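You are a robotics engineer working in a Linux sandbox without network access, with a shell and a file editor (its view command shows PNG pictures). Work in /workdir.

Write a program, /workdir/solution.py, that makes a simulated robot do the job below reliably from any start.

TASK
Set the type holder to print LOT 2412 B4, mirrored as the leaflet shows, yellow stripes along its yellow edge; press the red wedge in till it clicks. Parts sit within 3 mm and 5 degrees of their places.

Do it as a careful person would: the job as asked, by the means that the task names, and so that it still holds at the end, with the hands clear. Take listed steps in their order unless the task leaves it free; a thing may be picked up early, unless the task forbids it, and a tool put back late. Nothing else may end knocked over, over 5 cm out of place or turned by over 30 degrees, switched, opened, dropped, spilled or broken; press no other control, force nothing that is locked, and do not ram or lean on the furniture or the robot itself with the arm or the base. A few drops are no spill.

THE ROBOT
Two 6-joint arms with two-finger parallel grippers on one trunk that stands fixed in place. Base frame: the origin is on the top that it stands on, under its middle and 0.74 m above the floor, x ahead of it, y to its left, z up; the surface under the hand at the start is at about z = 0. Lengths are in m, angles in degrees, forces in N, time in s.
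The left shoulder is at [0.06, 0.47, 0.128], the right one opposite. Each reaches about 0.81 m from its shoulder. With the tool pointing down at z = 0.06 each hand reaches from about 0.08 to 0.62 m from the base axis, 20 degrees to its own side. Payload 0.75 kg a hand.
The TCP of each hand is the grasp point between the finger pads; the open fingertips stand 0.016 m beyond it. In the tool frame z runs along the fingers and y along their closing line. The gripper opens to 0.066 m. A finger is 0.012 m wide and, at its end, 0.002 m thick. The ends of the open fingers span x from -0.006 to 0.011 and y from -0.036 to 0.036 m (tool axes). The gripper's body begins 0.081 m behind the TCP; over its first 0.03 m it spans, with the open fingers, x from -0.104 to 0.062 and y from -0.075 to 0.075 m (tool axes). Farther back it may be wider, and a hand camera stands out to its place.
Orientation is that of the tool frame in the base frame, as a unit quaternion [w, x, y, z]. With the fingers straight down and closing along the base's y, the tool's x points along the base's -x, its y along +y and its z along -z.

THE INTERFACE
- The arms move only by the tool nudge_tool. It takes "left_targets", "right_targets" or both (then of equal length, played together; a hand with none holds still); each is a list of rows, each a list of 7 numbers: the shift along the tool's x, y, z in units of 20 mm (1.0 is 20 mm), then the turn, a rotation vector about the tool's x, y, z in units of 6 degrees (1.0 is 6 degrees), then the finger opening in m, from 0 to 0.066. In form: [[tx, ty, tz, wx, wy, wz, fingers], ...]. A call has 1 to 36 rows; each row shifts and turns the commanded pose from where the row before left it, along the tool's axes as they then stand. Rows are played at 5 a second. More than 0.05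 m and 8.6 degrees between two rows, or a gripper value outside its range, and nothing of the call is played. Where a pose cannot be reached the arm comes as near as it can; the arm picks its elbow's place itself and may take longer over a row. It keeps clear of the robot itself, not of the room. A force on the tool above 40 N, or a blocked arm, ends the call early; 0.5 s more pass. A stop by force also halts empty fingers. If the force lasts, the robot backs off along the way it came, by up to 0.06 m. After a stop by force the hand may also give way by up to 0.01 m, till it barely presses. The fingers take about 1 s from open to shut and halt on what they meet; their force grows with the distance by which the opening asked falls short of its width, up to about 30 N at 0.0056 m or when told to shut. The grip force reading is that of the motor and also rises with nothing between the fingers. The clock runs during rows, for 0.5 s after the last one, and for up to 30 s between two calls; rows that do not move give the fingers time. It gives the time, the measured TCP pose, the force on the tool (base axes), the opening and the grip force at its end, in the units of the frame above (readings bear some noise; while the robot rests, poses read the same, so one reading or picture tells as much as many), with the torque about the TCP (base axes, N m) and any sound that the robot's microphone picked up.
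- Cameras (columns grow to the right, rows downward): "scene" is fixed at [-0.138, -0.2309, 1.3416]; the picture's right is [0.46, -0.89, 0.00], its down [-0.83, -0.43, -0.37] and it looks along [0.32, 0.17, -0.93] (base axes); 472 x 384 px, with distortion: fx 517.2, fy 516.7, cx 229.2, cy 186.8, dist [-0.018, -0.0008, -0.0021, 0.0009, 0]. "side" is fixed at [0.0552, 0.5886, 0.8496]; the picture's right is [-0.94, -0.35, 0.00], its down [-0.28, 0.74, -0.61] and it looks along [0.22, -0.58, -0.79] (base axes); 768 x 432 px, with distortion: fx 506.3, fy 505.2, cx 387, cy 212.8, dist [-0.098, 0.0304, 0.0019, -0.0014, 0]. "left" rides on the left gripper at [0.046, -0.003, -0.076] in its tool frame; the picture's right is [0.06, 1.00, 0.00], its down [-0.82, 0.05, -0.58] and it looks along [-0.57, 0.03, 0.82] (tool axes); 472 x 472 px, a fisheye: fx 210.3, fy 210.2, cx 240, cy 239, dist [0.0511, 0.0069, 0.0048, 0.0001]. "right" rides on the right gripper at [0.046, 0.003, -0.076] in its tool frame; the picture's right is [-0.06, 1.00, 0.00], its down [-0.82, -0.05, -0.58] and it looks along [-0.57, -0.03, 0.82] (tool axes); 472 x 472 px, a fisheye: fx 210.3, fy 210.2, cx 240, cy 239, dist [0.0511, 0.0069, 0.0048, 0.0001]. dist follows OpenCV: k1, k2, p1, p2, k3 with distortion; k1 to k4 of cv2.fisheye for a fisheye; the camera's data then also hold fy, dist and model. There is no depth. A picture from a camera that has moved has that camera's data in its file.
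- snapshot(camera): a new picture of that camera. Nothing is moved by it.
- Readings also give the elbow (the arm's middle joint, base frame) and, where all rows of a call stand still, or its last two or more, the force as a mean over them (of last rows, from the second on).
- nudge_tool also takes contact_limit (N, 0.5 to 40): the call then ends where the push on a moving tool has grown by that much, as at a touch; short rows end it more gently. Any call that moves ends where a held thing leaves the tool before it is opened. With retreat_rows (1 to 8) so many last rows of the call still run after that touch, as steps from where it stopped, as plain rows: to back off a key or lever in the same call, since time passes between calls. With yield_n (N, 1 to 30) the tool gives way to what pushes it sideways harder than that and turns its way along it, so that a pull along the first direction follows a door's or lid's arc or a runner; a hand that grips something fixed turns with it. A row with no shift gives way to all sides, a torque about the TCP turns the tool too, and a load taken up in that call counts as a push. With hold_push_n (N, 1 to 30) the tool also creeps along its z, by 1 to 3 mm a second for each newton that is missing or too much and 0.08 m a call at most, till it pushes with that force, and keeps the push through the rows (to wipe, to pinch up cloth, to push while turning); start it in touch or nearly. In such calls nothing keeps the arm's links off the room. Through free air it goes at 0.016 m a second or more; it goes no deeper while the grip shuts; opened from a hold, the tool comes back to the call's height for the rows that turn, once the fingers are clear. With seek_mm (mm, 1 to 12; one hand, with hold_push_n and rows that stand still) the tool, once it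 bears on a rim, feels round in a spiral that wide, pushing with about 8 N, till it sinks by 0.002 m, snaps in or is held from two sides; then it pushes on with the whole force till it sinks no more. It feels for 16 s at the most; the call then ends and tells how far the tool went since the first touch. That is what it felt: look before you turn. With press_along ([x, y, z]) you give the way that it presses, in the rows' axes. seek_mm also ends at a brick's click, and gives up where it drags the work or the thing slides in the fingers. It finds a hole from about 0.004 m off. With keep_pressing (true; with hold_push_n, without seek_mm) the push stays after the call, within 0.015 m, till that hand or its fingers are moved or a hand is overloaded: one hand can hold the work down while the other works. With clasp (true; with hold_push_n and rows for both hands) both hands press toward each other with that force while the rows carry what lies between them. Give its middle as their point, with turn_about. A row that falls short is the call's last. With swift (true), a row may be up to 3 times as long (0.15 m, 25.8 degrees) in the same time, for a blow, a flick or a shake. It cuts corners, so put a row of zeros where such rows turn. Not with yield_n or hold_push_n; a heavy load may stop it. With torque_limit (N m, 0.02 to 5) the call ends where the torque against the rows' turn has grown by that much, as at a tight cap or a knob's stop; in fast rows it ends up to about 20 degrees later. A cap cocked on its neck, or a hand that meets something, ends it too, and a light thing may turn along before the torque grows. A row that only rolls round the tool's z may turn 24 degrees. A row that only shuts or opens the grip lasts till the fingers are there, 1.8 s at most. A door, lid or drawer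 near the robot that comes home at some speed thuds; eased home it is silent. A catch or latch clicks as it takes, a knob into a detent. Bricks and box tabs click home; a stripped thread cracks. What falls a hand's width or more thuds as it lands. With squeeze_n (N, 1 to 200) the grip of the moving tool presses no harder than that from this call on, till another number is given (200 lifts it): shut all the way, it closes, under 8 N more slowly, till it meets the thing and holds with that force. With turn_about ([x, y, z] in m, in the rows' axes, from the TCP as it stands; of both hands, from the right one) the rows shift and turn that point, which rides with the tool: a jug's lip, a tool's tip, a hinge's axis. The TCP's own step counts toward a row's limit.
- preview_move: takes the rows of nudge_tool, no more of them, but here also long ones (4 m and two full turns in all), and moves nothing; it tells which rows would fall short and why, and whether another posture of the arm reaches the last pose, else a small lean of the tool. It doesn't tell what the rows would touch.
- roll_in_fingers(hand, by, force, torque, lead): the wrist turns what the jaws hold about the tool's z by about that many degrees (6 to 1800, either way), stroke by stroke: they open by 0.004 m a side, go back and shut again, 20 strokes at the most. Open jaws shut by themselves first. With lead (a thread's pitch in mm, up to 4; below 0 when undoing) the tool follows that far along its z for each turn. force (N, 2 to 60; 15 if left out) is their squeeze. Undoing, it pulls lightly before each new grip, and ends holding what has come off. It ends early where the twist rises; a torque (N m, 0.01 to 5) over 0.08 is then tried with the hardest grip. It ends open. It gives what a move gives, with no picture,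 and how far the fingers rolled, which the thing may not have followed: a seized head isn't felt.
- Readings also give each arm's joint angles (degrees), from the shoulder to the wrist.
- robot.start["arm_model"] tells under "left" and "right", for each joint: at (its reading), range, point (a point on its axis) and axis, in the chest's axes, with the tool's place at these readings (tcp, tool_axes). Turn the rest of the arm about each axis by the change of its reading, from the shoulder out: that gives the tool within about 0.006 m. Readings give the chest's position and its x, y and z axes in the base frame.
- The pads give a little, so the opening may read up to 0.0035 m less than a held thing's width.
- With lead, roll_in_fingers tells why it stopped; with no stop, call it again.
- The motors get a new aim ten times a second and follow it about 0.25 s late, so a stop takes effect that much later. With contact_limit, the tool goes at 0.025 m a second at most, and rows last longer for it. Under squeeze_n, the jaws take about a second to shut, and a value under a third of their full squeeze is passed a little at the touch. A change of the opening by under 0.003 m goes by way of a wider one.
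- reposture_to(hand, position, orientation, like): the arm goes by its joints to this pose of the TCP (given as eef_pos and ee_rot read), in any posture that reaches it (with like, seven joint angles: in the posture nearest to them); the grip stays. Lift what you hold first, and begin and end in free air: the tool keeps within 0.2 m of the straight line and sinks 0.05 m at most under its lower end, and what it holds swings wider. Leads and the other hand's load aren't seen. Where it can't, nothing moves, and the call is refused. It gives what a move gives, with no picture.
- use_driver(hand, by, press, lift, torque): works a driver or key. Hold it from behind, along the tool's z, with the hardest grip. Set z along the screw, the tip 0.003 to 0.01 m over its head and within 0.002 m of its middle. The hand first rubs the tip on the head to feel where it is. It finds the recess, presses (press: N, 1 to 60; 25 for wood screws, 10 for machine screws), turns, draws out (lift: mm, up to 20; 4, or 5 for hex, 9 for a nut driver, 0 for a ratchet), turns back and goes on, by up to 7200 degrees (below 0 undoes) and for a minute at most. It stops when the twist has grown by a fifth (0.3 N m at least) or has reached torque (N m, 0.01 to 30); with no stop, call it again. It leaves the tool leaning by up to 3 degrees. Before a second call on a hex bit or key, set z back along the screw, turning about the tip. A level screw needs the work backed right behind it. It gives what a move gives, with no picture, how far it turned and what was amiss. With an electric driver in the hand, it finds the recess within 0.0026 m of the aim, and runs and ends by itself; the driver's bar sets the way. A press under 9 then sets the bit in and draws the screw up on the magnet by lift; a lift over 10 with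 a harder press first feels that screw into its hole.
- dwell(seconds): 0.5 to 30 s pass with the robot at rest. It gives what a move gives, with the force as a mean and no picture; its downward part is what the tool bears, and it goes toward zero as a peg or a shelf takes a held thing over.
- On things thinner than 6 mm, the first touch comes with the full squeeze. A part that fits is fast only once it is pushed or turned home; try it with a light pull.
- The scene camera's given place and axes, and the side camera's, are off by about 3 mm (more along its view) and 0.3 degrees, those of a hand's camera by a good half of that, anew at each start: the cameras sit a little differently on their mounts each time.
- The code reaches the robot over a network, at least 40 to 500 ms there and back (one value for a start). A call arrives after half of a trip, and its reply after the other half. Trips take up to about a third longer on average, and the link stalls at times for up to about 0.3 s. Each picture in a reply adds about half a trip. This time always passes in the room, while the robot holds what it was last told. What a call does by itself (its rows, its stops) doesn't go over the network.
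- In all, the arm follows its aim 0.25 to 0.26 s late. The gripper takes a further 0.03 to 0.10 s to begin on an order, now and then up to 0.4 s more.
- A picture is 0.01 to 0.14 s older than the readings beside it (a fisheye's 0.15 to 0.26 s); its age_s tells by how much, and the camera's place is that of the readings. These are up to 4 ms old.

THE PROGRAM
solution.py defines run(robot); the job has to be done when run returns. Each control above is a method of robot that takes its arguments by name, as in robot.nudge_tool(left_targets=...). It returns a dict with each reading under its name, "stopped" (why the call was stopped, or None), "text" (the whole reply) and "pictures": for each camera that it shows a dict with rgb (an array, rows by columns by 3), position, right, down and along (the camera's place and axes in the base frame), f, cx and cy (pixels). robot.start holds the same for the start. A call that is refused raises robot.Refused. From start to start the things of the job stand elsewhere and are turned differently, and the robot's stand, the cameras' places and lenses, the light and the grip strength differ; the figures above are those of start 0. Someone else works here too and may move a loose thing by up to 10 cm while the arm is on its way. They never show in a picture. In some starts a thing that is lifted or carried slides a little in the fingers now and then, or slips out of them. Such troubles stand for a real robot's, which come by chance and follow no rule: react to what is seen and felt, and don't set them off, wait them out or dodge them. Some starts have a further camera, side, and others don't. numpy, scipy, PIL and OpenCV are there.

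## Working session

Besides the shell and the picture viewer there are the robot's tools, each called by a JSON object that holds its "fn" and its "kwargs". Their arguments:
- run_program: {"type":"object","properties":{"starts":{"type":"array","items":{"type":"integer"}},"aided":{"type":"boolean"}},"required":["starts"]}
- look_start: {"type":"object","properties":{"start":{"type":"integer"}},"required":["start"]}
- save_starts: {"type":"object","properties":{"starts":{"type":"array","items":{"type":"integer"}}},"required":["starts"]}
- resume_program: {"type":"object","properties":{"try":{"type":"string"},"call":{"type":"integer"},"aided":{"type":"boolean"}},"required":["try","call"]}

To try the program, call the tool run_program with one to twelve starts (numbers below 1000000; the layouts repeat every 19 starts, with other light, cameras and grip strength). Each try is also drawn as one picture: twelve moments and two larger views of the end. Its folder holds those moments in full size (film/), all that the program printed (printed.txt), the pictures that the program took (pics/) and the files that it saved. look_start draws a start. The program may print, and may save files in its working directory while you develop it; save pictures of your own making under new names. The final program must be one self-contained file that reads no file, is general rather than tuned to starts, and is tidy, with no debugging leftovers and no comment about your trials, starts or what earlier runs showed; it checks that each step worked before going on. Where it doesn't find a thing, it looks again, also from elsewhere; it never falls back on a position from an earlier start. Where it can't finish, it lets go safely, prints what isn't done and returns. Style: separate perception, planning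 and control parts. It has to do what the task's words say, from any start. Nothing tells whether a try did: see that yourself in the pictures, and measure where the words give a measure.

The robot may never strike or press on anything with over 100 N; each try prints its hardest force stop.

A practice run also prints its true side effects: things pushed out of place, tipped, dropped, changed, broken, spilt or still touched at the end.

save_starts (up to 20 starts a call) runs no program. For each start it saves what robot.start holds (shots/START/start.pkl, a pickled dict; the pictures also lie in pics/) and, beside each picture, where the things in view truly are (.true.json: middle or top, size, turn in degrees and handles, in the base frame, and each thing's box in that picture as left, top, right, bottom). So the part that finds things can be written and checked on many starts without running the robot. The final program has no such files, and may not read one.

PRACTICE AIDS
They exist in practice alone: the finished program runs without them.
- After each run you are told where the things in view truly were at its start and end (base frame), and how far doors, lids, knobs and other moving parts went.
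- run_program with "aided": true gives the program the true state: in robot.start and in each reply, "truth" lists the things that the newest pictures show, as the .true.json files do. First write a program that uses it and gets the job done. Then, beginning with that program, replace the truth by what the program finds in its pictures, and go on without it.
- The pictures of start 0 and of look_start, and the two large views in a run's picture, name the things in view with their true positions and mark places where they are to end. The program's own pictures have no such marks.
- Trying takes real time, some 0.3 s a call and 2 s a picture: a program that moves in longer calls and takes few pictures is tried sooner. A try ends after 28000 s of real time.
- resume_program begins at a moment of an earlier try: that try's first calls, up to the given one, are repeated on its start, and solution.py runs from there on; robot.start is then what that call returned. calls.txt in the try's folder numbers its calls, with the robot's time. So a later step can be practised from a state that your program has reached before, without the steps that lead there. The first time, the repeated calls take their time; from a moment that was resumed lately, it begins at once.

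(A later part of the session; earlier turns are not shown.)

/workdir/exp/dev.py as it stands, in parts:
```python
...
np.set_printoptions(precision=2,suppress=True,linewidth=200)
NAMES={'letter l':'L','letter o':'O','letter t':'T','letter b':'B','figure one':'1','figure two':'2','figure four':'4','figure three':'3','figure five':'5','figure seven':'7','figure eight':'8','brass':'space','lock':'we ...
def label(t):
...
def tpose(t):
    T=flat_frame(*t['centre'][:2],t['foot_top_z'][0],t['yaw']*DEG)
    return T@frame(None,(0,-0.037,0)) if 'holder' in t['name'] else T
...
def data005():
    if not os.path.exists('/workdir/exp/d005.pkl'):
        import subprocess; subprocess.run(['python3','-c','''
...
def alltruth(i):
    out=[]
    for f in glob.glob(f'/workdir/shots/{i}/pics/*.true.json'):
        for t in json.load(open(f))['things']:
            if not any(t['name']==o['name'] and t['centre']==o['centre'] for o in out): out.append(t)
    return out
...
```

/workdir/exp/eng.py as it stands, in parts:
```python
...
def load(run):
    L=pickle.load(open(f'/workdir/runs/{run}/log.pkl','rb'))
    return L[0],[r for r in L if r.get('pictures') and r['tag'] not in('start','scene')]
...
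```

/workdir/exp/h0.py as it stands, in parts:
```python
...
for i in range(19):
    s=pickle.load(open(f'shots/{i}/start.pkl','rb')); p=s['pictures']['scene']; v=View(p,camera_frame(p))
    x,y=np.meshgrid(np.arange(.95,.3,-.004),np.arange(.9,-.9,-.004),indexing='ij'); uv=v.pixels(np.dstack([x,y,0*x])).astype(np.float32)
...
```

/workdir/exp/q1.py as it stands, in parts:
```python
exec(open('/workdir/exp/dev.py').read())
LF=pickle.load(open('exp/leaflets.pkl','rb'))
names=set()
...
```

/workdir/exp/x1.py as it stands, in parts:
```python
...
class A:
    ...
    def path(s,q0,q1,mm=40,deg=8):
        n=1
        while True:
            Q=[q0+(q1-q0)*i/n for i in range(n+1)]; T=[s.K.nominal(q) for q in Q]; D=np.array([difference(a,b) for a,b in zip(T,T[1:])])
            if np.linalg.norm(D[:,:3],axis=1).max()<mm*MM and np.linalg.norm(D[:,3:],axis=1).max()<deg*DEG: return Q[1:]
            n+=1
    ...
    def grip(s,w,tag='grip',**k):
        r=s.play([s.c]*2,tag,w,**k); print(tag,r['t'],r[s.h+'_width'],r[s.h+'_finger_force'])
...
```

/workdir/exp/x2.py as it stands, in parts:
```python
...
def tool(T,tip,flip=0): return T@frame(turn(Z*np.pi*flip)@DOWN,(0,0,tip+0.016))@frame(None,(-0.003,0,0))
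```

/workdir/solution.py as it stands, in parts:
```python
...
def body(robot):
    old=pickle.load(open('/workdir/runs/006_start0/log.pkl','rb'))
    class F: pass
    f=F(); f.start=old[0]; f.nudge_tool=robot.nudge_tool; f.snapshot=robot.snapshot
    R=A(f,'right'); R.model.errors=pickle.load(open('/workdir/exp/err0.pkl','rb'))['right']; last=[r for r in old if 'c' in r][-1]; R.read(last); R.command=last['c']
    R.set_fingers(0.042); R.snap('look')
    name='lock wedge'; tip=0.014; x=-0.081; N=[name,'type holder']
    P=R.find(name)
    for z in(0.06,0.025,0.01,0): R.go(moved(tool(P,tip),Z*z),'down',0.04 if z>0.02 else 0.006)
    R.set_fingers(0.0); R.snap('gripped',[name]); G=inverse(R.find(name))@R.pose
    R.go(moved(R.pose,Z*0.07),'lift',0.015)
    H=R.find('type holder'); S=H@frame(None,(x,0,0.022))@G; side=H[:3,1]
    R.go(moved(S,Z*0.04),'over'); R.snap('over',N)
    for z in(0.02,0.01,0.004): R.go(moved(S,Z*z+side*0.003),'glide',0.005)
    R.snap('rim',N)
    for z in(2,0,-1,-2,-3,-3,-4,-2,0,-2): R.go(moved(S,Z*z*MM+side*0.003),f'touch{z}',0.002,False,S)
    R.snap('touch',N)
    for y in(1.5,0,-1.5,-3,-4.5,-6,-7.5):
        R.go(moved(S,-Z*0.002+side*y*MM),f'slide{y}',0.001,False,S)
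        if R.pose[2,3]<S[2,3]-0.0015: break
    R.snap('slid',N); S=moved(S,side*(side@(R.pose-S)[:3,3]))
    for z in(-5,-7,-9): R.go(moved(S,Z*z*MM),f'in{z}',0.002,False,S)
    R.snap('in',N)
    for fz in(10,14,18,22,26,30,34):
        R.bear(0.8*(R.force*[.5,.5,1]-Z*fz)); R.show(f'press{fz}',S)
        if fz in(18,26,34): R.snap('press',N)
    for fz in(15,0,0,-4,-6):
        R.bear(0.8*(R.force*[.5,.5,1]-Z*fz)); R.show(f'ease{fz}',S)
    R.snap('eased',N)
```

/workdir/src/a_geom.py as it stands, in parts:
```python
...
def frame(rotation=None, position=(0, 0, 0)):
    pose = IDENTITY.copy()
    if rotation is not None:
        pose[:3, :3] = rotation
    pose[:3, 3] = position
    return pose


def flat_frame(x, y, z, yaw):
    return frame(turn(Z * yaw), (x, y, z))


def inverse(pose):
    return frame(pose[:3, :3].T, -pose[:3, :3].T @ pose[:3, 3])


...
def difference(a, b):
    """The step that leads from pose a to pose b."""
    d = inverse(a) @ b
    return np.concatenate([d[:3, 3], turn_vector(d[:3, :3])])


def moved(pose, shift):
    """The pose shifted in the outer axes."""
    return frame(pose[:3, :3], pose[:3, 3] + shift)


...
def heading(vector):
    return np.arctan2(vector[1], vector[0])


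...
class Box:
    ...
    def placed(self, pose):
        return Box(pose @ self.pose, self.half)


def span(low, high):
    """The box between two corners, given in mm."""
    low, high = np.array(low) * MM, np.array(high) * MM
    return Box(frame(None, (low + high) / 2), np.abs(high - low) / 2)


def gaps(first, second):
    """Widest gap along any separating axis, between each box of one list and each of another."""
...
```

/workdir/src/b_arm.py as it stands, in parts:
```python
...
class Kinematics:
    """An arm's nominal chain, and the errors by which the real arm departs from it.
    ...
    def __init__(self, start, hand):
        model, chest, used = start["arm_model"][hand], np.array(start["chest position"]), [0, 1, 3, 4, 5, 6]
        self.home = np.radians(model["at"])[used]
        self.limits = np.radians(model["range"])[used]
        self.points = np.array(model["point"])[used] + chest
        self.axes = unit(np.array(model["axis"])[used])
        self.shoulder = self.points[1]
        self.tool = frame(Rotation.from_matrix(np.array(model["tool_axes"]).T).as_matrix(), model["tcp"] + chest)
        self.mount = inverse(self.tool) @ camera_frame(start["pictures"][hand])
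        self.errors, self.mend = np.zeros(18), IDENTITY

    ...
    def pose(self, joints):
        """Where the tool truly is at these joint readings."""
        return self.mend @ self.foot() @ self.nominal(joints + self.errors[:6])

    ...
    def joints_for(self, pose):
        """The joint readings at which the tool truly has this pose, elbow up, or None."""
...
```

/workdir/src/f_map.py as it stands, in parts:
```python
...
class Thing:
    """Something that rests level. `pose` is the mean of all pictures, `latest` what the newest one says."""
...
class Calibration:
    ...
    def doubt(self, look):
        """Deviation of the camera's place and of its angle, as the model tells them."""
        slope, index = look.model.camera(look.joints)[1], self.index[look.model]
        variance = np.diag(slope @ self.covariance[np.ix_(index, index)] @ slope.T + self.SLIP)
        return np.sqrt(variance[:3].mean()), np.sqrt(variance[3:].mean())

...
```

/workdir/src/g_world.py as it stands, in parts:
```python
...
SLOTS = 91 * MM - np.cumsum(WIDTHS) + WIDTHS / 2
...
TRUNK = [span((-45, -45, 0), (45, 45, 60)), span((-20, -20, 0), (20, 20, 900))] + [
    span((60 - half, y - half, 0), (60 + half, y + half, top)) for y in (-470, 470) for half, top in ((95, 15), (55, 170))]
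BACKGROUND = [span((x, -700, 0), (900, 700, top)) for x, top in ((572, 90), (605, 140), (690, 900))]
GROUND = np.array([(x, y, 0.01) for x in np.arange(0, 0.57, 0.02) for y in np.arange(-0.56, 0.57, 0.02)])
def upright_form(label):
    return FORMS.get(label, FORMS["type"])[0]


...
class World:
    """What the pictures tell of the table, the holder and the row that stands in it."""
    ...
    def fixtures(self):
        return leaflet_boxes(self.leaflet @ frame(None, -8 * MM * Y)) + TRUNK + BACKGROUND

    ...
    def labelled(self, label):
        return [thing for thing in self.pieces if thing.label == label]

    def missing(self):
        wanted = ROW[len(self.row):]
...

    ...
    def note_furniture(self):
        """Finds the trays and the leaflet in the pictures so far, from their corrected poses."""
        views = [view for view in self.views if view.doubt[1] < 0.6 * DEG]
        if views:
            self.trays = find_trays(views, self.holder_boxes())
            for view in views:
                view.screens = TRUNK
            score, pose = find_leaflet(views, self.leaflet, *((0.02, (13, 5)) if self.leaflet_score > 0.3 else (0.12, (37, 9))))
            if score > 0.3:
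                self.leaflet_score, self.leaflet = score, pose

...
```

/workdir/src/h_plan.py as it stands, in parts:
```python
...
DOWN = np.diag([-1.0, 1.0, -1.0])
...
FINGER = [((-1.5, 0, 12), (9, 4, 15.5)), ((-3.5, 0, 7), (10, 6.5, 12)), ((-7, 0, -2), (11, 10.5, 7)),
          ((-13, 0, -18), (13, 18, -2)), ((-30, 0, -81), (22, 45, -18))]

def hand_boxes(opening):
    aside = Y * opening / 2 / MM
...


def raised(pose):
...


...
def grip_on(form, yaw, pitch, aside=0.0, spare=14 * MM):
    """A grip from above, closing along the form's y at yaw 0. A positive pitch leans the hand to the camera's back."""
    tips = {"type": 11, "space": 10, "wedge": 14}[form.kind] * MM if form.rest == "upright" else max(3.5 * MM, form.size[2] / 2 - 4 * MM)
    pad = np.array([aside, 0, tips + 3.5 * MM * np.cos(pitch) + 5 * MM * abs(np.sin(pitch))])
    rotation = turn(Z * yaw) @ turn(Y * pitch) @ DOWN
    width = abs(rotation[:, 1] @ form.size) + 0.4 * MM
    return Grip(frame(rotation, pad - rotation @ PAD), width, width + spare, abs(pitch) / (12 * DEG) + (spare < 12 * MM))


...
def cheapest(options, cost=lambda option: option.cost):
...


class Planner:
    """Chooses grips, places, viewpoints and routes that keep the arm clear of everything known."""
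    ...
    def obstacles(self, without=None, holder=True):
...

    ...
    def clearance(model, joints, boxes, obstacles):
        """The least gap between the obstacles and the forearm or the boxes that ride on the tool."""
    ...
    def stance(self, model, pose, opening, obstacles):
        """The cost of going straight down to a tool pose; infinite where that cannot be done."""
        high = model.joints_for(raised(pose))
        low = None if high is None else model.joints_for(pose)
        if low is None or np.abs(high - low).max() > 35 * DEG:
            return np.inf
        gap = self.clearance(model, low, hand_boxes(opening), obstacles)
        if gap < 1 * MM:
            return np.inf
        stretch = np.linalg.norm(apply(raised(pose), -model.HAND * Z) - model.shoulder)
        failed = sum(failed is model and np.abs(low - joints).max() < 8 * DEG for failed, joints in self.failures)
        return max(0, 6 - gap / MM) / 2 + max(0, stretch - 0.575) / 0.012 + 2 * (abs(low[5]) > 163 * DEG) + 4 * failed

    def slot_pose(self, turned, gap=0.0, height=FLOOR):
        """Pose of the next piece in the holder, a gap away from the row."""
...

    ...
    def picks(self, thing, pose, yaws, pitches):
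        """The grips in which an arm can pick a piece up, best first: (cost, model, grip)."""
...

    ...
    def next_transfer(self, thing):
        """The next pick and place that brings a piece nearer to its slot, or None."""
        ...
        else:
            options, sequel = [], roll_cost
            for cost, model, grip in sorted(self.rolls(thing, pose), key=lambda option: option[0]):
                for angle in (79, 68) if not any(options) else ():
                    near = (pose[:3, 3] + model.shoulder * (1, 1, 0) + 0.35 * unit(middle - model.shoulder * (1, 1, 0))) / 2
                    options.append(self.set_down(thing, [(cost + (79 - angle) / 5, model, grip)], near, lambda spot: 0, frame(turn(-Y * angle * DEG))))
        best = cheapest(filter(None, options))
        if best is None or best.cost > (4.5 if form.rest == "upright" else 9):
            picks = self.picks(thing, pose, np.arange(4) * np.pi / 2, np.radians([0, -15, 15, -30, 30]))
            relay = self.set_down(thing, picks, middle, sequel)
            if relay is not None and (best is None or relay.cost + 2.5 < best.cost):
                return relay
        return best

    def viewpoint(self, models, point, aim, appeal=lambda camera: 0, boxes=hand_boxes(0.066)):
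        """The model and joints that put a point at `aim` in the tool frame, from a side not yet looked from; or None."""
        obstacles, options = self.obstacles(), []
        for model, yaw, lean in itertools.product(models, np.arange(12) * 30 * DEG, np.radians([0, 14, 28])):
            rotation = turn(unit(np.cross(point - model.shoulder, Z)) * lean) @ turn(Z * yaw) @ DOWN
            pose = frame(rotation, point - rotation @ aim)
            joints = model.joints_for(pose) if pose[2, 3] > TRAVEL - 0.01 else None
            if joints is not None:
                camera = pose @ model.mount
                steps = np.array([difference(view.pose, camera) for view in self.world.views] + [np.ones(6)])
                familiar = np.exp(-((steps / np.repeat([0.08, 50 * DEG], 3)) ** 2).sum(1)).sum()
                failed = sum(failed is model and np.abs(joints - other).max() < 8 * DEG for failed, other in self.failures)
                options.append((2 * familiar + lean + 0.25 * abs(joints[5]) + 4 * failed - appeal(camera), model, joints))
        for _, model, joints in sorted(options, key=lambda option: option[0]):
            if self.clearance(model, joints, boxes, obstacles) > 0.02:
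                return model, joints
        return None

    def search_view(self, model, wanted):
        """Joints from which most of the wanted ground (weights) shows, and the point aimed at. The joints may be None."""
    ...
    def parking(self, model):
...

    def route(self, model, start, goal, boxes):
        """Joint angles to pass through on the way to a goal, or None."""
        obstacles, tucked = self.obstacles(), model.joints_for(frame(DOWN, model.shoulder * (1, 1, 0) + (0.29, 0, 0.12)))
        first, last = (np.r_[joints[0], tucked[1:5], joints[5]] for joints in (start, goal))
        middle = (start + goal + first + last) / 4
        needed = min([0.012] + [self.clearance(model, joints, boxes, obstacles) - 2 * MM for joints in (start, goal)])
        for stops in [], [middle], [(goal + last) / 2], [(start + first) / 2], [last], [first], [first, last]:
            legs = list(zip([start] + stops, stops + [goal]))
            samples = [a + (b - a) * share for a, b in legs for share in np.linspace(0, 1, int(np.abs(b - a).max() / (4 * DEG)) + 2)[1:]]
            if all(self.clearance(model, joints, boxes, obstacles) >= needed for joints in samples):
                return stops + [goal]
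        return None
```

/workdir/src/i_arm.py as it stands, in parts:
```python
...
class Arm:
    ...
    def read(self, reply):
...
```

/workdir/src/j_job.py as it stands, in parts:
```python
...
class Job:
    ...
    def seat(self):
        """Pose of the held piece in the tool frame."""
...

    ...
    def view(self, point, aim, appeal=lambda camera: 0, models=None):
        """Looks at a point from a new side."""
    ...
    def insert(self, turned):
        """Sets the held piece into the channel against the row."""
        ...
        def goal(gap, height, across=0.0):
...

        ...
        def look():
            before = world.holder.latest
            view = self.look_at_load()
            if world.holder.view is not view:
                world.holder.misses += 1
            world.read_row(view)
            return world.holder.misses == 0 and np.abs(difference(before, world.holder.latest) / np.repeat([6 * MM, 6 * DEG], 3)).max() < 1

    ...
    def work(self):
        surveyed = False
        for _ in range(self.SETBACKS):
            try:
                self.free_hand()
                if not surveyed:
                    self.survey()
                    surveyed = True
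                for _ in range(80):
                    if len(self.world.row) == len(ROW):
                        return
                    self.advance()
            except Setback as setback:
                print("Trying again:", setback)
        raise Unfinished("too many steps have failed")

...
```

```bash
cd /workdir; df -h . | tail -1
cat > build.py <<'E'
"""dev: build.py final | dev [options as python statements]"""
import glob,sys
src=''.join(open(f).read() for f in sorted(glob.glob('/workdir/src/[a-z]_*.py')))
open('/workdir/exp/sol.py','w').write(src)
if sys.argv[1]=='final': open('/workdir/solution.py','w').write(src)
elif sys.argv[1]=='dev': open('/workdir/solution.py','w').write(f"import sys\nsys.path.insert(0,'/workdir/exp')\nimport harness\ndef run(robot): harness.run(robot,{','.join(sys.argv[2:])})\n")
print(len(src.split('\n')),'lines')
E
cat > exp/harness.py <<'E'
import pickle,time,sys,traceback,shutil,os,copy
import numpy as np
import sol as S
from sol import MM,DEG
np.set_printoptions(precision=1,suppress=True,linewidth=220)
NAMES={'letter l':'L','letter o':'O','letter t':'T','letter b':'B','figure one':'1','figure two':'2','figure four':'4','figure three':'3','figure five':'5','figure seven':'7','figure eight':'8','brass':'space','lock':'wedge'}
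def label(t):
    for k,v in NAMES.items():
        if t['name'].startswith(k+' '): return v
def tpose(t):
    T=S.flat_frame(*t['centre'][:2],t['foot_top_z'][0],t['yaw']*DEG)
    return T@S.frame(None,(0,-0.037,0)) if 'holder' in t['name'] else T
def readlog(path):
    out=[]
    with open(path,'rb') as f:
        while True:
            try: out.append(pickle.load(f))
            except Exception: return out
class Stop(BaseException): pass
class Logger:
    def __init__(s,robot,start=None,n=0,write=True):
        s.robot=robot; s.start=start or robot.start; s.Refused=robot.Refused; s.n=n; s.t=0; s.truth=[]; s.f=open('log.pkl','wb') if write else None; s.put('start',{},s.start); s.t0=time.time(); s.pics=0
    def put(s,*e):
        if s.f: pickle.dump(e,s.f); s.f.flush()
    def call(s,name,kw):
        r=getattr(s.robot,name)(**kw); s.n+=1; s.put(name,kw,r); s.t=r.get('t',s.t)
        if name=='snapshot': s.truth=r.get('truth',[]); s.pics+=1; s.picture=r['pictures'][kw['camera']]
        else:
            extra=[l for l in r['text'].split('\n') if l and not l.startswith(('t:','left','right','chest'))]
            if extra or r['stopped']: say('TEXT',r['stopped'],extra)
        return r
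    def nudge_tool(s,**kw): return s.call('nudge_tool',kw)
    def snapshot(s,**kw): return s.call('snapshot',kw)
    def preview_move(s,**kw): return s.call('preview_move',kw)
    def dwell(s,**kw): return s.call('dwell',kw)
class Replay:
    class Refused(Exception): pass
    def __init__(s,log): s.log=log; s.start=log[0][2]; s.i=0
    def __getattr__(s,name):
        def f(**kw):
            s.i+=1
            if s.i>=len(s.log): raise Stop('log ends')
            if s.log[s.i][0]!=name or list(kw)!=list(s.log[s.i][1]): raise Stop(f'diverged at {s.i}')
            return s.log[s.i][2]
        return f
R=None; JOB=None; HOOK=None; OPT={}
def say(*a): print(f'[{R.n} {R.t:.0f}s]',*a,flush=True)
def name(t): return f"{t.label}{'' if t.form.rest=='upright' else ':'+t.form.rest}"
def where(T): return np.r_[T[:3,3]/MM,S.heading(T[:3,0])/DEG]
FORMS=[f for k in S.FORMS.values() for f in k]+[S.HOLDER]
class P(pickle.Pickler):
    def persistent_id(s,o):
        if isinstance(o,S.Form): return FORMS.index(o)
        if isinstance(o,Logger): return 'robot'
        if isinstance(o,np.ndarray) and o.size>100000: return 'big'
class U(pickle.Unpickler):
    def persistent_load(s,i): return R if i=='robot' else None if i=='big' else FORMS[i]
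def wrap(cls,method,before=None,after=None):
    if not hasattr(cls,method): return
    old=getattr(cls,method)
    def new(self,*a,**k):
        if before: before(self,*a,**k)
        r=old(self,*a,**k)
        if after: after(self,r,*a,**k)
        return r
    setattr(cls,method,new)
def listing(w): return ' '.join(f'{name(t)}({t.latest[0,3]/MM:.0f},{t.latest[1,3]/MM:.0f},{t.latest[2,3]/MM:.0f})' for t in w.pieces)
def looked(job,view,*a,**k):
    w=job.world; arm=job.active; seen=[t for t in w.pieces if t.view is view]; H=w.holder
    msg=f"look#{R.pics} {sys._getframe(2).f_code.co_name} {arm.hand[0]} {arm.pose[:3,3]/MM} d={view.doubt[0]/MM:.1f}/{view.doubt[1]/DEG:.2f} "+','.join(name(t) for t in seen)
    if H is not None and H.view is view: msg+=f' H{where(H.latest)}'
    elif H is not None and H.misses: msg+=' H-missed'
    if job.load:
        P_=arm.pose@job.seat; msg+=f' load vis={job.load.visible} seat{job.seat[:3,3]/MM} pitch {np.arctan2(job.seat[0,2],-job.seat[2,2])/DEG:.1f}'
        if H is not None and H.view is view: msg+=f' inH{where(S.inverse(H.latest)@P_)}'
        th=[t for t in R.truth if 'holder' in t['name']]; tp=[t for t in R.truth if label(t)==job.load.thing.label and np.linalg.norm(np.array(t['centre'])-P_[:3,3])<.04]
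        if th and tp and H is not None and H.view is view:
            t=min(tp,key=lambda t:np.linalg.norm(np.array(t['centre'])-P_[:3,3]-.011*S.Z)); msg+=f" TRUE{where(S.inverse(tpose(th[0]))@tpose(t)).round()} tilt {t['tilt']}"
    say(msg)
    if HOOK: HOOK(job,view)
def advancing(job):
    if R.f:
        with open(f'ck{R.n}.pkl','wb') as f: P(f).dump(job)
    say('== advance',len(job.world.row),np.array(job.world.row)/MM-S.SLOTS[:len(job.world.row)]/MM,f'real {time.time()-R.t0:.0f}s cpu {time.process_time():.0f}s')
    if len(job.world.row)>=OPT.get('upto',99): raise Stop('upto')
def picking(job,t):
    z=t.grip.tool[:3,2]; say(f"pick {name(t.thing)} {where(t.thing.latest)} {job.arms[t.model].hand} lean {np.arccos(-z[2])/DEG:.0f} open {t.grip.opening/MM:.0f} cost {t.cost:.1f}",'-> slot' if t.slotted else f'-> {where(t.goal)} tilt {np.arccos(t.goal[2,2])/DEG:.0f}')
def glided(job,r,pose,*a,**k):
    if OPT.get('glides',True):
        arm=job.active; say('   glide',sys._getframe(2).f_code.co_name,f'z={pose[2,3]/MM:.1f} err(tool)',S.difference(pose,arm.pose)/np.repeat([MM,DEG],3),'F',arm.force,f'w {arm.width/MM:.1f}')
wrap(S.Job,'look',None,looked); wrap(S.Job,'advance',advancing); wrap(S.Job,'pick',picking); wrap(S.Job,'glide',None,glided)
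wrap(S.Job,'survey',None,lambda job,r:say('surveyed',listing(job.world),'missing',job.world.missing(),'trays',[np.r_[where(t.pose)[[0,1,3]],2*t.half[:2]/MM] for t in job.world.trays],'leaflet',where(job.world.leaflet),job.world.leaflet_score,[m.errors/np.r_[[DEG]*6,[MM]*3,[DEG]*3,[MM]*3,[DEG]*3] for m in job.arms]))
wrap(S.World,'forget',lambda w,t:say('forget',name(t),where(t.latest)))
wrap(S.World,'read_row',None,lambda w,r,v:say('   row',''.join('?' if x is None else '+' if x else 'X' for x in r),(np.array(w.row)-S.SLOTS[:len(w.row)])/MM) if r else None)
wrap(S.Arm,'set_fingers',None,lambda a,r,*k:say(f'   fingers {k[0]/MM:.0f} -> {a.width/MM:.1f}'))
wrap(S.Arm,'bear',None,lambda a,r,*k:say('   bear',k[0],'F',a.force,a.pose[:3,3]/MM))
OLD=S.Job
def run(robot,resume=None,write=True,patch=None,**opt):
    global R,JOB
    OPT.update(opt)
    if write: shutil.copy(S.__file__,'sol.py')
    if patch: exec(open(patch).read(),globals())
    if resume:
        R=Logger(robot,n=resume[1],write=write); JOB=U(open(f'/workdir/runs/{resume[0]}/ck{resume[1]}.pkl','rb')).load(); S.Job=lambda r:JOB
    else:
        R=Logger(robot,write=write)
        def make(r):
            global JOB
            JOB=OLD(r); return JOB
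        S.Job=make
    try: S.run(R)
    except Stop as e: say('STOP',e)
    except Exception: traceback.print_exc(file=sys.stdout)
    say(f'end real {time.time()-R.t0:.0f}s cpu {time.process_time():.0f}s pics {R.pics}')
E
cat > exp/tplan.py <<'E'
import sys; sys.path.insert(0,'/workdir/exp')
exec(open('/workdir/exp/dev.py').read())
LF=pickle.load(open('exp/leaflets.pkl','rb'))
def mk(form,T,lab=None):
    t=Thing(form,T,T,None,T)
    if lab in list(GLYPHS): t.reading=np.eye(11)[GLYPHS.index(lab)]
    return t
for i in map(int,sys.argv[1:]):
    s=pickle.load(open(f'shots/{i}/start.pkl','rb')); models=[Kinematics(s,h) for h in('left','right')]; w=World(s,models); w.unseen[:]=0; P=Planner(w,models)
    for t in alltruth(i):
        T=tpose(t); l=label(t)
        if 'holder' in t['name']: w.holder=mk(HOLDER,T)
        elif 'case' in t['name']: w.trays.append(Box(moved(T,Z*.005),np.array([.1,.075,.005])))
        elif l: w.pieces.append(mk(FORMS['type'][1] if t['tilt'] else upright_form(l),T,l))
    out=[]; t0=time.time(); q={m:P.parking(m) for m in models}; worst=0
    for step in range(40):
        if len(w.row)==12: break
        l=ROW[len(w.row)]; t1=time.time(); tr=cheapest(filter(None,(P.next_transfer(t) for t in w.labelled(l)))); worst=max(worst,time.time()-t1)
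        if tr is None: out.append(f'{l}:FAIL'); w.row.append(SLOTS[len(w.row)]); continue
        m=tr.model; a=m.joints_for(raised(tr.thing.latest@tr.grip.tool)); w.pieces.remove(tr.thing); G=P.slot_pose(tr.goal) if tr.slotted else tr.goal; b=m.joints_for(raised(G@tr.grip.tool))
        r1=P.route(m,q[m],a,hand_boxes(.04)); r2=P.route(m,a,b,hand_boxes(.028)+[tr.thing.form.box(inverse(tr.grip.tool))]); q[m]=b
        lean=np.arccos(-tr.grip.tool[2,2])/DEG
        out.append(f"{l}{'lr'[models.index(m)]}{lean:.0f}{'' if tr.slotted else '>'}c{tr.cost:.0f}"+''.join('!' if r is None else '~'*(len(r)-1) for r in(r1,r2)))
        if tr.slotted: w.row.append(SLOTS[len(w.row)])
        elif G[2,2]<.9: w.pieces.append(mk(FORMS['type'][0],flat_frame(*tr.thing.form.box(G).pose[:2,3],0,heading(G[:3,1])-np.pi/2),l))
        else: w.pieces.append(mk(tr.thing.form,G,l))
    print(i,f'{time.time()-t0:.0f}s worst {worst:.0f}',' '.join(out),flush=True)
E
python3 build.py dev; (python3 exp/tplan.py 0 1 2 3 4 5 6 7 8 9 > v/p1.txt 2>&1 & python3 exp/tplan.py 10 11 12 13 14 15 16 17 18 > v/p2.txt 2>&1; wait); cat v/p1.txt v/p2.txt
```

```text
/dev/vda        252G  1.8G   80G   3% /
1963 lines
0 3s worst 0 Lr24c3~ Ol12c3~ Tl0>c2~~~~ Tr0c0 spacel12c1 2r0c0 4r0c1 1l0c0~~ 2l0c0 spacel12c1~~ Bl0c0~~ 4l24c4 wedger0c0
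1 2s worst 0 Lr0>c0 Ll0c0 Ol0c0 Tl0c0~ spacel0c0 2l0c0 4r24c4~ 1l0c0 2:FAIL spacel0c0 Bl0c0~~ 4r12c1 wedger12c1
2 4s worst 1 Lr0c1 Ol0>c1 Or0c0 Tr0>c0 Tr0c0 spacel0>c1 spacer0c0 2r0c0 4r0c0 1r15>c3 1r0c0 2r24c2 spacer12c2 Bl24c3 4r0c0~ wedger0c0
3 3s worst 0 Ll0c0 Ol0c0 Tl12c2 spacel0c0 2r15>c2 2l0c1 4r24c2 1l12c1 2r12c1 spacel24c2 Bl24c3 4r0c0 wedger0c0
4 4s worst 1 Lr0c0 Ol15>c1 Or0c0 Tl0c0 spacel0c0 2r0c0 4r0c1 1l0c1 2r0c1 spacel0c0 Bl0>c0 Bl0c0 4r12c1 wedger24c3
5 4s worst 1 Lr0c0~ Ol0c0 Tl34>c4 Tl0c0 spacel0c0 2r12c1 4r12c1~ 1l0c1 2r24c2 spacel0c0 Bl0c1 4r24c3 wedger24c4~~
6 3s worst 0 Lr12c2 Or0c0 Tl24c2 spacel12c1 2r0c0~~ 4r0c0 1l0c0 2r12c1 spacel0c0 Bl0c0 4r0c1 wedger0c1
7 7s worst 3 Lr0c0 Ol12c2 Tl12c1 spacer0c0 2r34>c6 2r0c0 4r15>c1 4l0c0 1l0c1 2:FAIL spacel12c1~ Bl0c1 4r24c2 wedger12c1
8 3s worst 1 Lr0c1 Ol0>c0 Or0c0 Tr24c2 spacer0c0 2r0c0 4r0c0 1:FAIL 2r0c1 spacer0c2 Bl0c1 4r0c2 wedger0c0
9 7s worst 2 Lr0>c2 Lr12c2 Ol24c2 Tl0c0 spacel0c0 2r0c0 4r0c0 1l0c0 2r24c2 spacel0c0 Bl0c0 4r24c3!! wedger0c0
10 3s worst 0 Ll12c3 Ol12c1 Tl0c2~ spacel0c1 2r0c0 4r0c0 1l0c1 2r24c2~ spacel30>c6 spacel0c0 Bl0c0 4l0c1 wedger0c0
11 4s worst 0 Lr15>c3 Ll0c0 Ol0c0 Tl0c1 spacel0c0 2l0c0 4l0c0 1l0c1 2r24c2 spacel0c0 Bl0c0 4r24c3~~ wedger24c4
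12 5s worst 1 Lr0c0 Ol24c3 Tl12c2 spacel0c1 2r12c1 4l0c1 1l0>c1 1l0c1 2r24c2~ spacel0c1 Bl0c1 4r15>c2 4l0c1 wedger24c4~
13 4s worst 1 Lr34>c4 Lr0c0 Ol0c2 Tl0c0 spacel0c0 2r0c0 4r0c0 1l0c0 2r0c0 spacer0c1 Bl0c1 4r0c0 wedger0c0
14 6s worst 2 Lr0c0 Ol34>c6 Ol12c1 Tl0c1~~~~ spacel0c0 2r0c0 4r0c0 1l12c4~ 2r0c1 spacel0c0 Bl0c0 4r12c2 wedger24c2
15 4s worst 1 Lr0c0 Or24c4 Tl24c3 spacel24c2 2r0c1 4r12c2~~ 1r0c0 2r15>c1 2r0c0 space:FAIL Bl0c2 4l24c2 wedger12c2
16 3s worst 1 Ll0c0 Ol12c2 Tl15>c1 Tl0c0 spacel0c0 2r0c0 4r0c0 1l0c0 2r0c1 spacel0c0 Bl12c1 4r0c0 wedger0c0
17 7s worst 1 Lr12c2 Ol0c1 Tl0>c2~~~ Tr0c0 spacel0c1 2r0c1 4r12c1~~ 1l12c2 2r15>c1 2r0c0 spacer15>c1 spacer0c0 Bl0c1~~ 4l12c1 wedger12c1
18 3s worst 0 Lr12c1 Ol0c0 Tl0c3~~ spacel0c0 2l0c0 4r0c0 1l24c2~~ 2r0c1 spacel0c0 Bl24c4 4r24c2~~ wedger24c2~
```

```bash
cd /workdir; cat > exp/tplan2.py <<'E'
import sys
src=open('/workdir/exp/tplan.py').read(); exec(src[:src.index('for i in map')])
def setup(i):
    s=pickle.load(open(f'shots/{i}/start.pkl','rb')); models=[Kinematics(s,h) for h in('left','right')]; w=World(s,models); w.unseen[:]=0; P=Planner(w,models)
    for t in alltruth(i):
        T=tpose(t); l=label(t)
        if 'holder' in t['name']: w.holder=mk(HOLDER,T)
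        elif 'case' in t['name']: w.trays.append(Box(moved(T,Z*.005),np.array([.1,.075,.005])))
        elif l: w.pieces.append(mk(FORMS['type'][1] if t['tilt'] else upright_form(l),T,l))
    return w,P,models
for i,l in((1,'2'),(7,'2'),(8,'1'),(15,'space')):
    w,P,models=setup(i); print(i,'leaflet',w.leaflet[:2,3],heading(w.leaflet[:3,0])/DEG)
    for t in w.labelled(l):
        n=len(P.picks(t,t.latest,np.arange(4)*np.pi/2,np.radians([0,-15,15,-30,30]))); print(' ',t.latest[:2,3],heading(t.latest[:3,0])/DEG,n)
        if n==0:
            m=models[int(t.latest[1,3]<0)]; ob=P.obstacles(t)
            for yaw in range(4):
                row=[]
                for p in(-30,-15,0,15,30):
                    g=grip_on(t.form,yaw*np.pi/2,p*DEG); T=t.latest@g.tool; q=m.joints_for(T); h=m.joints_for(raised(T))
                    if q is None or h is None: row.append('noIK'); continue
                    G=gaps([b.placed(T) for b in hand_boxes(g.opening)],ob); k=np.unravel_index(G.argmin(),G.shape); row.append(f'{G.min()/MM:.0f}@{k[0]},{k[1]} all {P.clearance(m,q,hand_boxes(g.opening),ob)/MM:.0f}')
                print('    ',yaw,row)
w,P,models=setup(9); m=models[1]
for t in w.labelled('4'): print(t.latest[:2,3])
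E
python3 exp/tplan2.py
```

```text
1 leaflet [0.48 0.01] -90.0
  [ 0.13 -0.02] -101.0 42
  [ 0.01 -0.09] -131.0 0
     0 ['-46@0,4 all -46', '-46@0,4 all -46', '-33@0,4 all -33', '-10@0,4 all -10', '-3@12,3 all -3']
     1 ['-52@0,4 all -52', '-52@0,4 all -52', '-29@0,4 all -29', '-11@13,3 all -11', '-3@13,3 all -3']
     2 ['-25@0,4 all -25', '-46@0,4 all -46', '-46@0,4 all -46', '-46@0,4 all -46', '-46@0,4 all -46']
     3 ['-19@0,4 all -19', '-49@0,4 all -49', '-52@0,4 all -52', '-52@0,4 all -52', '-52@0,4 all -52']
7 leaflet [0.51 0.1 ] -90.0
  [ 0.4  -0.27] -7.0 36
  [ 0.54 -0.3 ] -74.0 0
     0 ['-40@13,9 all -40', '-43@13,9 all -43', '-46@13,9 all -46', '-55@0,10 all -55', '-60@0,10 all -60']
     1 ['-3@12,9 all -3', '-25@0,10 all -25', '-41@0,10 all -41', '-71@0,10 all -71', 'noIK']
     2 ['-54@12,9 all -54', '-47@12,9 all -47', '-42@12,9 all -42', '-39@12,9 all -39', '-37@12,9 all -37']
     3 ['noIK', 'noIK', 'noIK', 'noIK', 'noIK']
8 leaflet [ 0.49 -0.07] -86.56225322921506
  [0.53 0.19] 38.0 0
     0 ['-36@0,1 all -36', '-38@0,1 all -38', '-41@0,10 all -41', '-71@0,10 all -71', 'noIK']
     1 ['noIK', 'noIK', '-29@0,10 all -29', '-15@12,9 all -15', '-9@12,9 all -9']
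     2 ['noIK', '-50@0,10 all -50', '-37@0,1 all -37', '-38@0,1 all -38', '-40@13,1 all -40']
     3 ['-17@13,9 all -17', '-44@1,1 all -44', '-68@0,1 all -68', 'noIK', 'noIK']
15 leaflet [ 0.49 -0.1 ] -90.0
  [0.33 0.31] 128.0 40
  [0.51 0.17] 109.0 0
     0 ['noIK', 'noIK', '-12@12,9 all -12', '-10@12,9 all -10', '-7@12,9 all -7']
     1 ['noIK', 'noIK', '-18@0,1 all -18', '-16@0,1 all -16', '-9@13,1 all -9']
     2 ['-11@13,9 all -11', '-18@0,1 all -18', '-50@0,1 all -50', 'noIK', 'noIK']
     3 ['-12@0,1 all -12', '-17@0,10 all -17', '-42@0,10 all -42', 'noIK', 'noIK']
[ 0.2  -0.17]
[ 0.12 -0.33]
```

```bash
cd /workdir; python3 - <<'E'
def sub(f,a,b,n=1):
    s=open(f).read(); assert a in s,(f,a); open(f,'w').write(s.replace(a,b,n))
f='/workdir/src/g_world.py'
s=open(f).read(); a=s.index('TRUNK = '); b=s.index('GROUND = ')
s=s[:a]+'''POLE = [span((-20, -20, 0), (20, 20, 900))] + [span((-45, -19, 0), (45, 19, 60)).placed(flat_frame(0, 0, 0, k * np.pi / 4)) for k in range(4)]
ARM_FEET = [span((60 - half, y - half, 0), (60 + half, y + half, top)) for y in (-470, 470) for half, top in ((92, 12), (50, 170))]
WALL = span((695, -900, 0), (900, 900, 900))
CORNERS = [span((x, 290 * side, 0), (900, 900 * side, top)) for x, top in ((565, 90), (600, 140)) for side in (-1, 1)]
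'''+s[b:]
s=s.replace("+ TRUNK + BACKGROUND","+ POLE + ARM_FEET + [WALL]").replace("view.screens = TRUNK","view.screens = POLE")
open(f,'w').write(s)
f='/workdir/src/h_plan.py'
sub(f,"((-13, 0, -18), (13, 18, -2)), ((-30, 0, -81), (22, 45, -18))]","((-13, 0, -18), (13, 18, -2)), ((-21, 0, -40), (16, 28, -18)), ((-32, 0, -81), (22, 43, -40))]")
sub(f,'''        gap = self.clearance(model, low, hand_boxes(opening), obstacles)
        if gap < 1 * MM:
            return np.inf
''','''        gap = self.clearance(model, low, hand_boxes(opening), obstacles)
        if gap < 1 * MM:
            return np.inf
        intrusion = max(0, -self.clearance(model, low, hand_boxes(opening), CORNERS)) if pose[0, 3] > 0.4 else 0
''')
sub(f,"        return max(0, 6 - gap / MM) / 2 + max(0, stretch - 0.575) / 0.012 + 2 * (abs(low[5]) > 163 * DEG) + 4 * failed",
"        tight = max(0, 6 - gap / MM) / 2 + intrusion / (4 * MM)\n        return tight + max(0, stretch - 0.575) / 0.012 + 2 * (abs(low[5]) > 163 * DEG) + 4 * failed")
sub(f,"np.radians([0, -15, 15, -30, 30])","np.radians([0, -12, 12, -24, 24, -34, 34, 44])")
sub(f,"obstacles, options = self.obstacles(), []\n        for model, yaw, lean","obstacles, options = self.obstacles() + CORNERS, []\n        for model, yaw, lean")
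sub(f,"obstacles, tucked = self.obstacles(), model","obstacles, tucked = self.obstacles() + CORNERS, model")
sub(f,"A positive pitch leans the hand to the camera's back.","A positive pitch leans the hand along the turned x.")
E
cat >> exp/tplan2.py <<'E'
t=w.labelled('4')[1]; w.row=list(SLOTS[:10]); tr=P.next_transfer(t); m=tr.model; a=m.joints_for(raised(t.latest@tr.grip.tool)); print(a/DEG); ob=P.obstacles()+CORNERS
tk=m.joints_for(frame(DOWN,m.shoulder*(1,1,0)+(.29,0,.12))); last=np.r_[a[0],tk[1:5],a[5]]
for s in np.linspace(0,1,9):
    q=last+(a-last)*s; T=m.pose(q); G=gaps([b.placed(T) for b in hand_boxes(.04)],ob); print(T[:3,3]/MM,G.min()/MM,np.unravel_index(G.argmin(),G.shape),P.clearance(m,q,hand_boxes(.04),ob)/MM)
E
python3 exp/tplan2.py
```

```text
1 leaflet [0.48 0.01] -90.0
  [ 0.13 -0.02] -101.0 42
  [ 0.01 -0.09] -131.0 4
7 leaflet [0.51 0.1 ] -90.0
  [ 0.4  -0.27] -7.0 40
  [ 0.54 -0.3 ] -74.0 24
8 leaflet [ 0.49 -0.07] -86.56225322921506
  [0.53 0.19] 38.0 4
15 leaflet [ 0.49 -0.1 ] -90.0
  [0.33 0.31] 128.0 40
  [0.51 0.17] 109.0 7
[ 0.2  -0.17]
[ 0.12 -0.33]
[ 79.47 -27.17 145.36  -8.24  71.21 -37.28]
[ 113.23 -184.98  120.  ] 44.92673688514873 (np.int64(1), np.int64(3)) 44.92673688514873
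[ 113.26 -203.05  116.77] 56.79575247053753 (np.int64(1), np.int64(3)) 56.79575247053753
[ 113.31 -221.15  113.22] 68.66079870850571 (np.int64(1), np.int64(3)) 68.66079870850571
[ 113.37 -239.24  109.33] 73.48459377003464 (np.int64(4), np.int64(18)) 73.48459377003464
[ 113.45 -257.31  105.11] 70.47552179210494 (np.int64(0), np.int64(9)) 70.47552179210494
[ 113.56 -275.33  100.57] 54.0850178275313 (np.int64(0), np.int64(9)) 54.0850178275313
[ 113.69 -293.28   95.7 ] 37.79132780652022 (np.int64(0), np.int64(9)) 37.79132780652022
[ 113.85 -311.14   90.51] 21.6162233750988 (np.int64(0), np.int64(9)) 21.6162233750988
[ 114.04 -328.87   85.  ] 5.581259430580215 (np.int64(0), np.int64(9)) 5.581259430580215
```

```bash
cd /workdir; python3 build.py dev upto=0; (python3 exp/tplan.py 0 1 2 3 4 5 6 7 8 9 > v/p1.txt 2>&1 & python3 exp/tplan.py 10 11 12 13 14 15 16 17 18 > v/p2.txt 2>&1; wait); cat v/p1.txt v/p2.txt
cat > exp/dry.py <<'E'
# dry run of the start-up on saved starts (no motion)
import sys; sys.path.insert(0,'/workdir/exp')
import harness as Hn,pickle,time
S=Hn.S
for i in map(int,sys.argv[1:]):
    class R: start=pickle.load(open(f'/workdir/shots/{i}/start.pkl','rb'))
    t=time.time(); job=S.Job(R); w=job.world; print(i,round(time.time()-t,1),w.holder and Hn.where(w.holder.latest),Hn.listing(w),[round(v.doubt[1]/S.DEG,2) for v in w.views])
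    for m in job.arms:
        t=time.time(); c=job.planner.viewpoint([m],w.holder.latest[:3,3],S.np.array((0.03,0,0.15))); q,p=job.planner.search_view(m,w.unseen*(S.GROUND[:,1]*m.shoulder[1]>-.02)); print('  ',c and c[1]/S.DEG,p,q if q is None else q/S.DEG,round(time.time()-t,1))
E
python3 exp/dry.py 0 3 5 10
```

```text
1967 lines
0 7s worst 1 Lr24c2~ Ol12c3~ Tl0>c2~~~~ Tr0c0 spacel12c1 2r0c0 4r0c1 1l0c0~~ 2l0c0 spacel12c1~~ Bl0c0~~ 4l12c2 wedger0c0
1 6s worst 1 Lr0>c0 Ll0c0 Ol0c0 Tl0c0~ spacel0c0 2l0c0 4r24c4~ 1l0c0 2r24>c3~~ 2l0c0 spacel0c0 Bl0c0~~ 4r12c1 wedger12c1
2 6s worst 1 Lr0c1 Ol0>c1 Or0c0 Tr24c3 spacel0>c1 spacer0c0 2r0c0 4r0c0 1r12>c2 1r0c0 2r0c1 spacer12c2 Bl24c3 4r0c0~ wedger0c0
3 4s worst 1 Ll0c0 Ol0c0 Tl12c2 spacel0c0 2r24c2 4r24c2 1l12c1 2r0>c2 2r12c1 spacel24c2 Bl24c3 4r0c0 wedger0c0
4 4s worst 1 Lr0c0 Ol12>c1 Or0c0 Tl0c0 spacel0c0 2r0c0 4r0c0~~ 1l0c1 2r0c1 spacel0c0 Bl12c1 4r12c1 wedger12c3
5 4s worst 1 Lr0c0~ Ol0c0 Tl34>c4 Tl0c0 spacel0c0 2r12c1 4r12c1~ 1l0c1 2r24c2 spacel0c0 Bl0c1 4r24c3 wedger24c4~~
6 3s worst 0 Lr12c2 Or0c0 Tl24c2 spacel12c1 2r0c0~~ 4r0c0 1l0c0 2r12c1 spacel0c0 Bl0c0 4r0c0 wedger0c1
7 12s worst 3 Lr0c0 Ol12c2 Tl12c1 spacer0c0 2r34>c3 2r0c0 4r12>c1 4l0c0 1l0c1 2r34>c6 2r0c0 spacel0c0~ Bl0c1 4r24c2 wedger12c1
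8 4s worst 1 Lr0c1 Ol0>c0 Or0c0 Tr24c2 spacer0c0 2r0c0 4r0c0 1l24>c2~~ 1r0c0 2r0c1 spacer0c2 Bl0c1 4r0c2 wedger0c0
9 6s worst 1 Lr0>c2 Lr12c2 Ol24c2 Tl0c0 spacel0c0 2r0c0 4r0c0 1l0c0 2r24c2 spacel0c0 Bl0c0 4r12c2~ wedger0c0
10 4s worst 0 Ll12c3 Ol12c1 Tl0c2~ spacel0c1 2r0c0 4r0c0 1l0c1 2r24c2~ spacel24c3 Bl0c0 4l0c1 wedger0c0
11 4s worst 1 Lr12c5~ Ol0c0 Tl0c1 spacel0c0 2l0c0 4l0c0 1l0c1 2r24c2 spacel0c0 Bl0c0 4r24c3~~ wedger24c4
12 5s worst 1 Lr0c0 Ol12c2 Tl12c2 spacel0c1 2r12c1 4l0c1 1l0>c1 1l0c1 2r24c2~ spacel0c1 Bl0c1 4r12>c2 4l0c1 wedger24c4~
13 4s worst 1 Lr34>c4 Lr0c0 Ol0c2 Tl0c0 spacel0c0 2r0c0 4r0c0 1l0c0 2r0c0 spacer0c1 Bl0c1 4r0c0 wedger0c0
14 7s worst 3 Lr0c0 Ol34>c6 Ol12c1 Tl0c1~~~~ spacel0c0 2r0c0 4r0c0 1l12c4~ 2r0c1 spacel0c0 Bl0c0 4r12c2 wedger24c2
15 4s worst 1 Lr0c0 Or24c4 Tl24c3 spacel24c2 2r0c0 4r0c1~~ 1r0c0 2r12>c1 2r0c0 spacel12c1~~ Bl0c2 4l24c2 wedger0c0
16 4s worst 1 Ll0c0 Ol12c2 Tl0>c1 Tl0c0 spacel0c0 2r0c0 4r0c0 1l0c0 2r0c1 spacel0c0 Bl12c1 4r0c0 wedger0c0
17 8s worst 1 Lr12c2 Ol0c1 Tl0>c2~~~ Tr0c0 spacel0c1 2r0c1 4r12c1~~ 1l12c2 2r12>c1 2r0c0 spacer12>c1 spacer0c0 Bl0c1~~ 4l12c1 wedger12c1
18 3s worst 0 Lr12c1 Ol0c0 Tl0c0~~ spacel0c0 2l0c0 4r0c0 1l24c2~~ 2r0c1 spacel0c0 Bl24c3 4r24c2~~ wedger24c2~
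0 2.9 [258.  -36.7   0.  -91.1] 7(303,198,3) 8(240,157,1) 4(385,17,1) space(458,218,2) 4(194,-92,1) 2(341,-186,1) 3(223,-270,1) 5(228,-348,2) wedge(305,-319,1) [np.float64(2.14), np.float64(1.19)]
   [67.4 27.7 66.8  2.7 71.7  9.3] [0.4 0.4 0. ] [ -5.5 -30.9 138.6  11.3  45.7  51.8] 0.1
   [65.5 31.2 58.9  1.1 89.9  6.1] [ 0.4 -0.4  0. ] [ 10.1 -27.7 132.9   2.8  46.8   9.9] 0.1
3 2.9 [410.6  21.5  -0.   91.3] O(272,52,3) 7(336,247,2) 8(275,208,2) space(214,83,2) 2(475,-95,2) None:down(273,-269,2) None:side(170,-53,2) [np.float64(2.1), np.float64(1.41)]
   [53.6 33.7 56.  -1.8 76.9 -6.1] [0.4 0.4 0. ] [ 17.2 -29.3 134.3   0.7  47.5  16.4] 0.1
   [55.  45.8 35.7 -1.3 83.4 -3.9] [ 0.4 -0.4  0. ] [ 13.1 -25.5 132.    0.4  44.2  13.5] 0.1
5 3.0 [334.4 105.3  -0.  177.4] 1(455,213,2) 7(353,243,3) 8(288,206,3) O(306,102,3) space(199,110,3) space:end(248,176,2) 2(314,-347,2) 2(397,-267,3) 4(395,-352,2) None:side(336,-120,2) [np.float64(2.04), np.float64(2.11)]
   [ 55.7  25.8  69.6  -3.9  86.1 -34.5] [0.4 0.4 0. ] [ 13.6 -30.6 135.8  -1.8  47.9  12.4] 0.1
   [64.5 32.  67.7 -3.1 56.1  4.3] [ 0.4 -0.4  0. ] [ 10.4 -26.  134.5  -2.1  46.8   9.7] 0.1
10 4.1 [253.5 -52.9  -0.   -9.1] 4(387,98,2) 7(336,250,2) O(163,220,1) 8(274,209,3) B(273,105,2) 2(405,-90,2) wedge(419,-190,2) [np.float64(2.14), np.float64(2.11)]
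   [69.7 30.8 62.1 -2.2 72.1  9.3] [0.3 0.2 0. ] [ 34.  -27.2 136.8   6.2  42.   58.9] 0.1
   [64.6 27.7 66.5  2.9 84.4  4.5] [ 0.4 -0.4  0. ] [ -0.1 -28.2 135.6   8.6  44.1  26.7] 0.1
```

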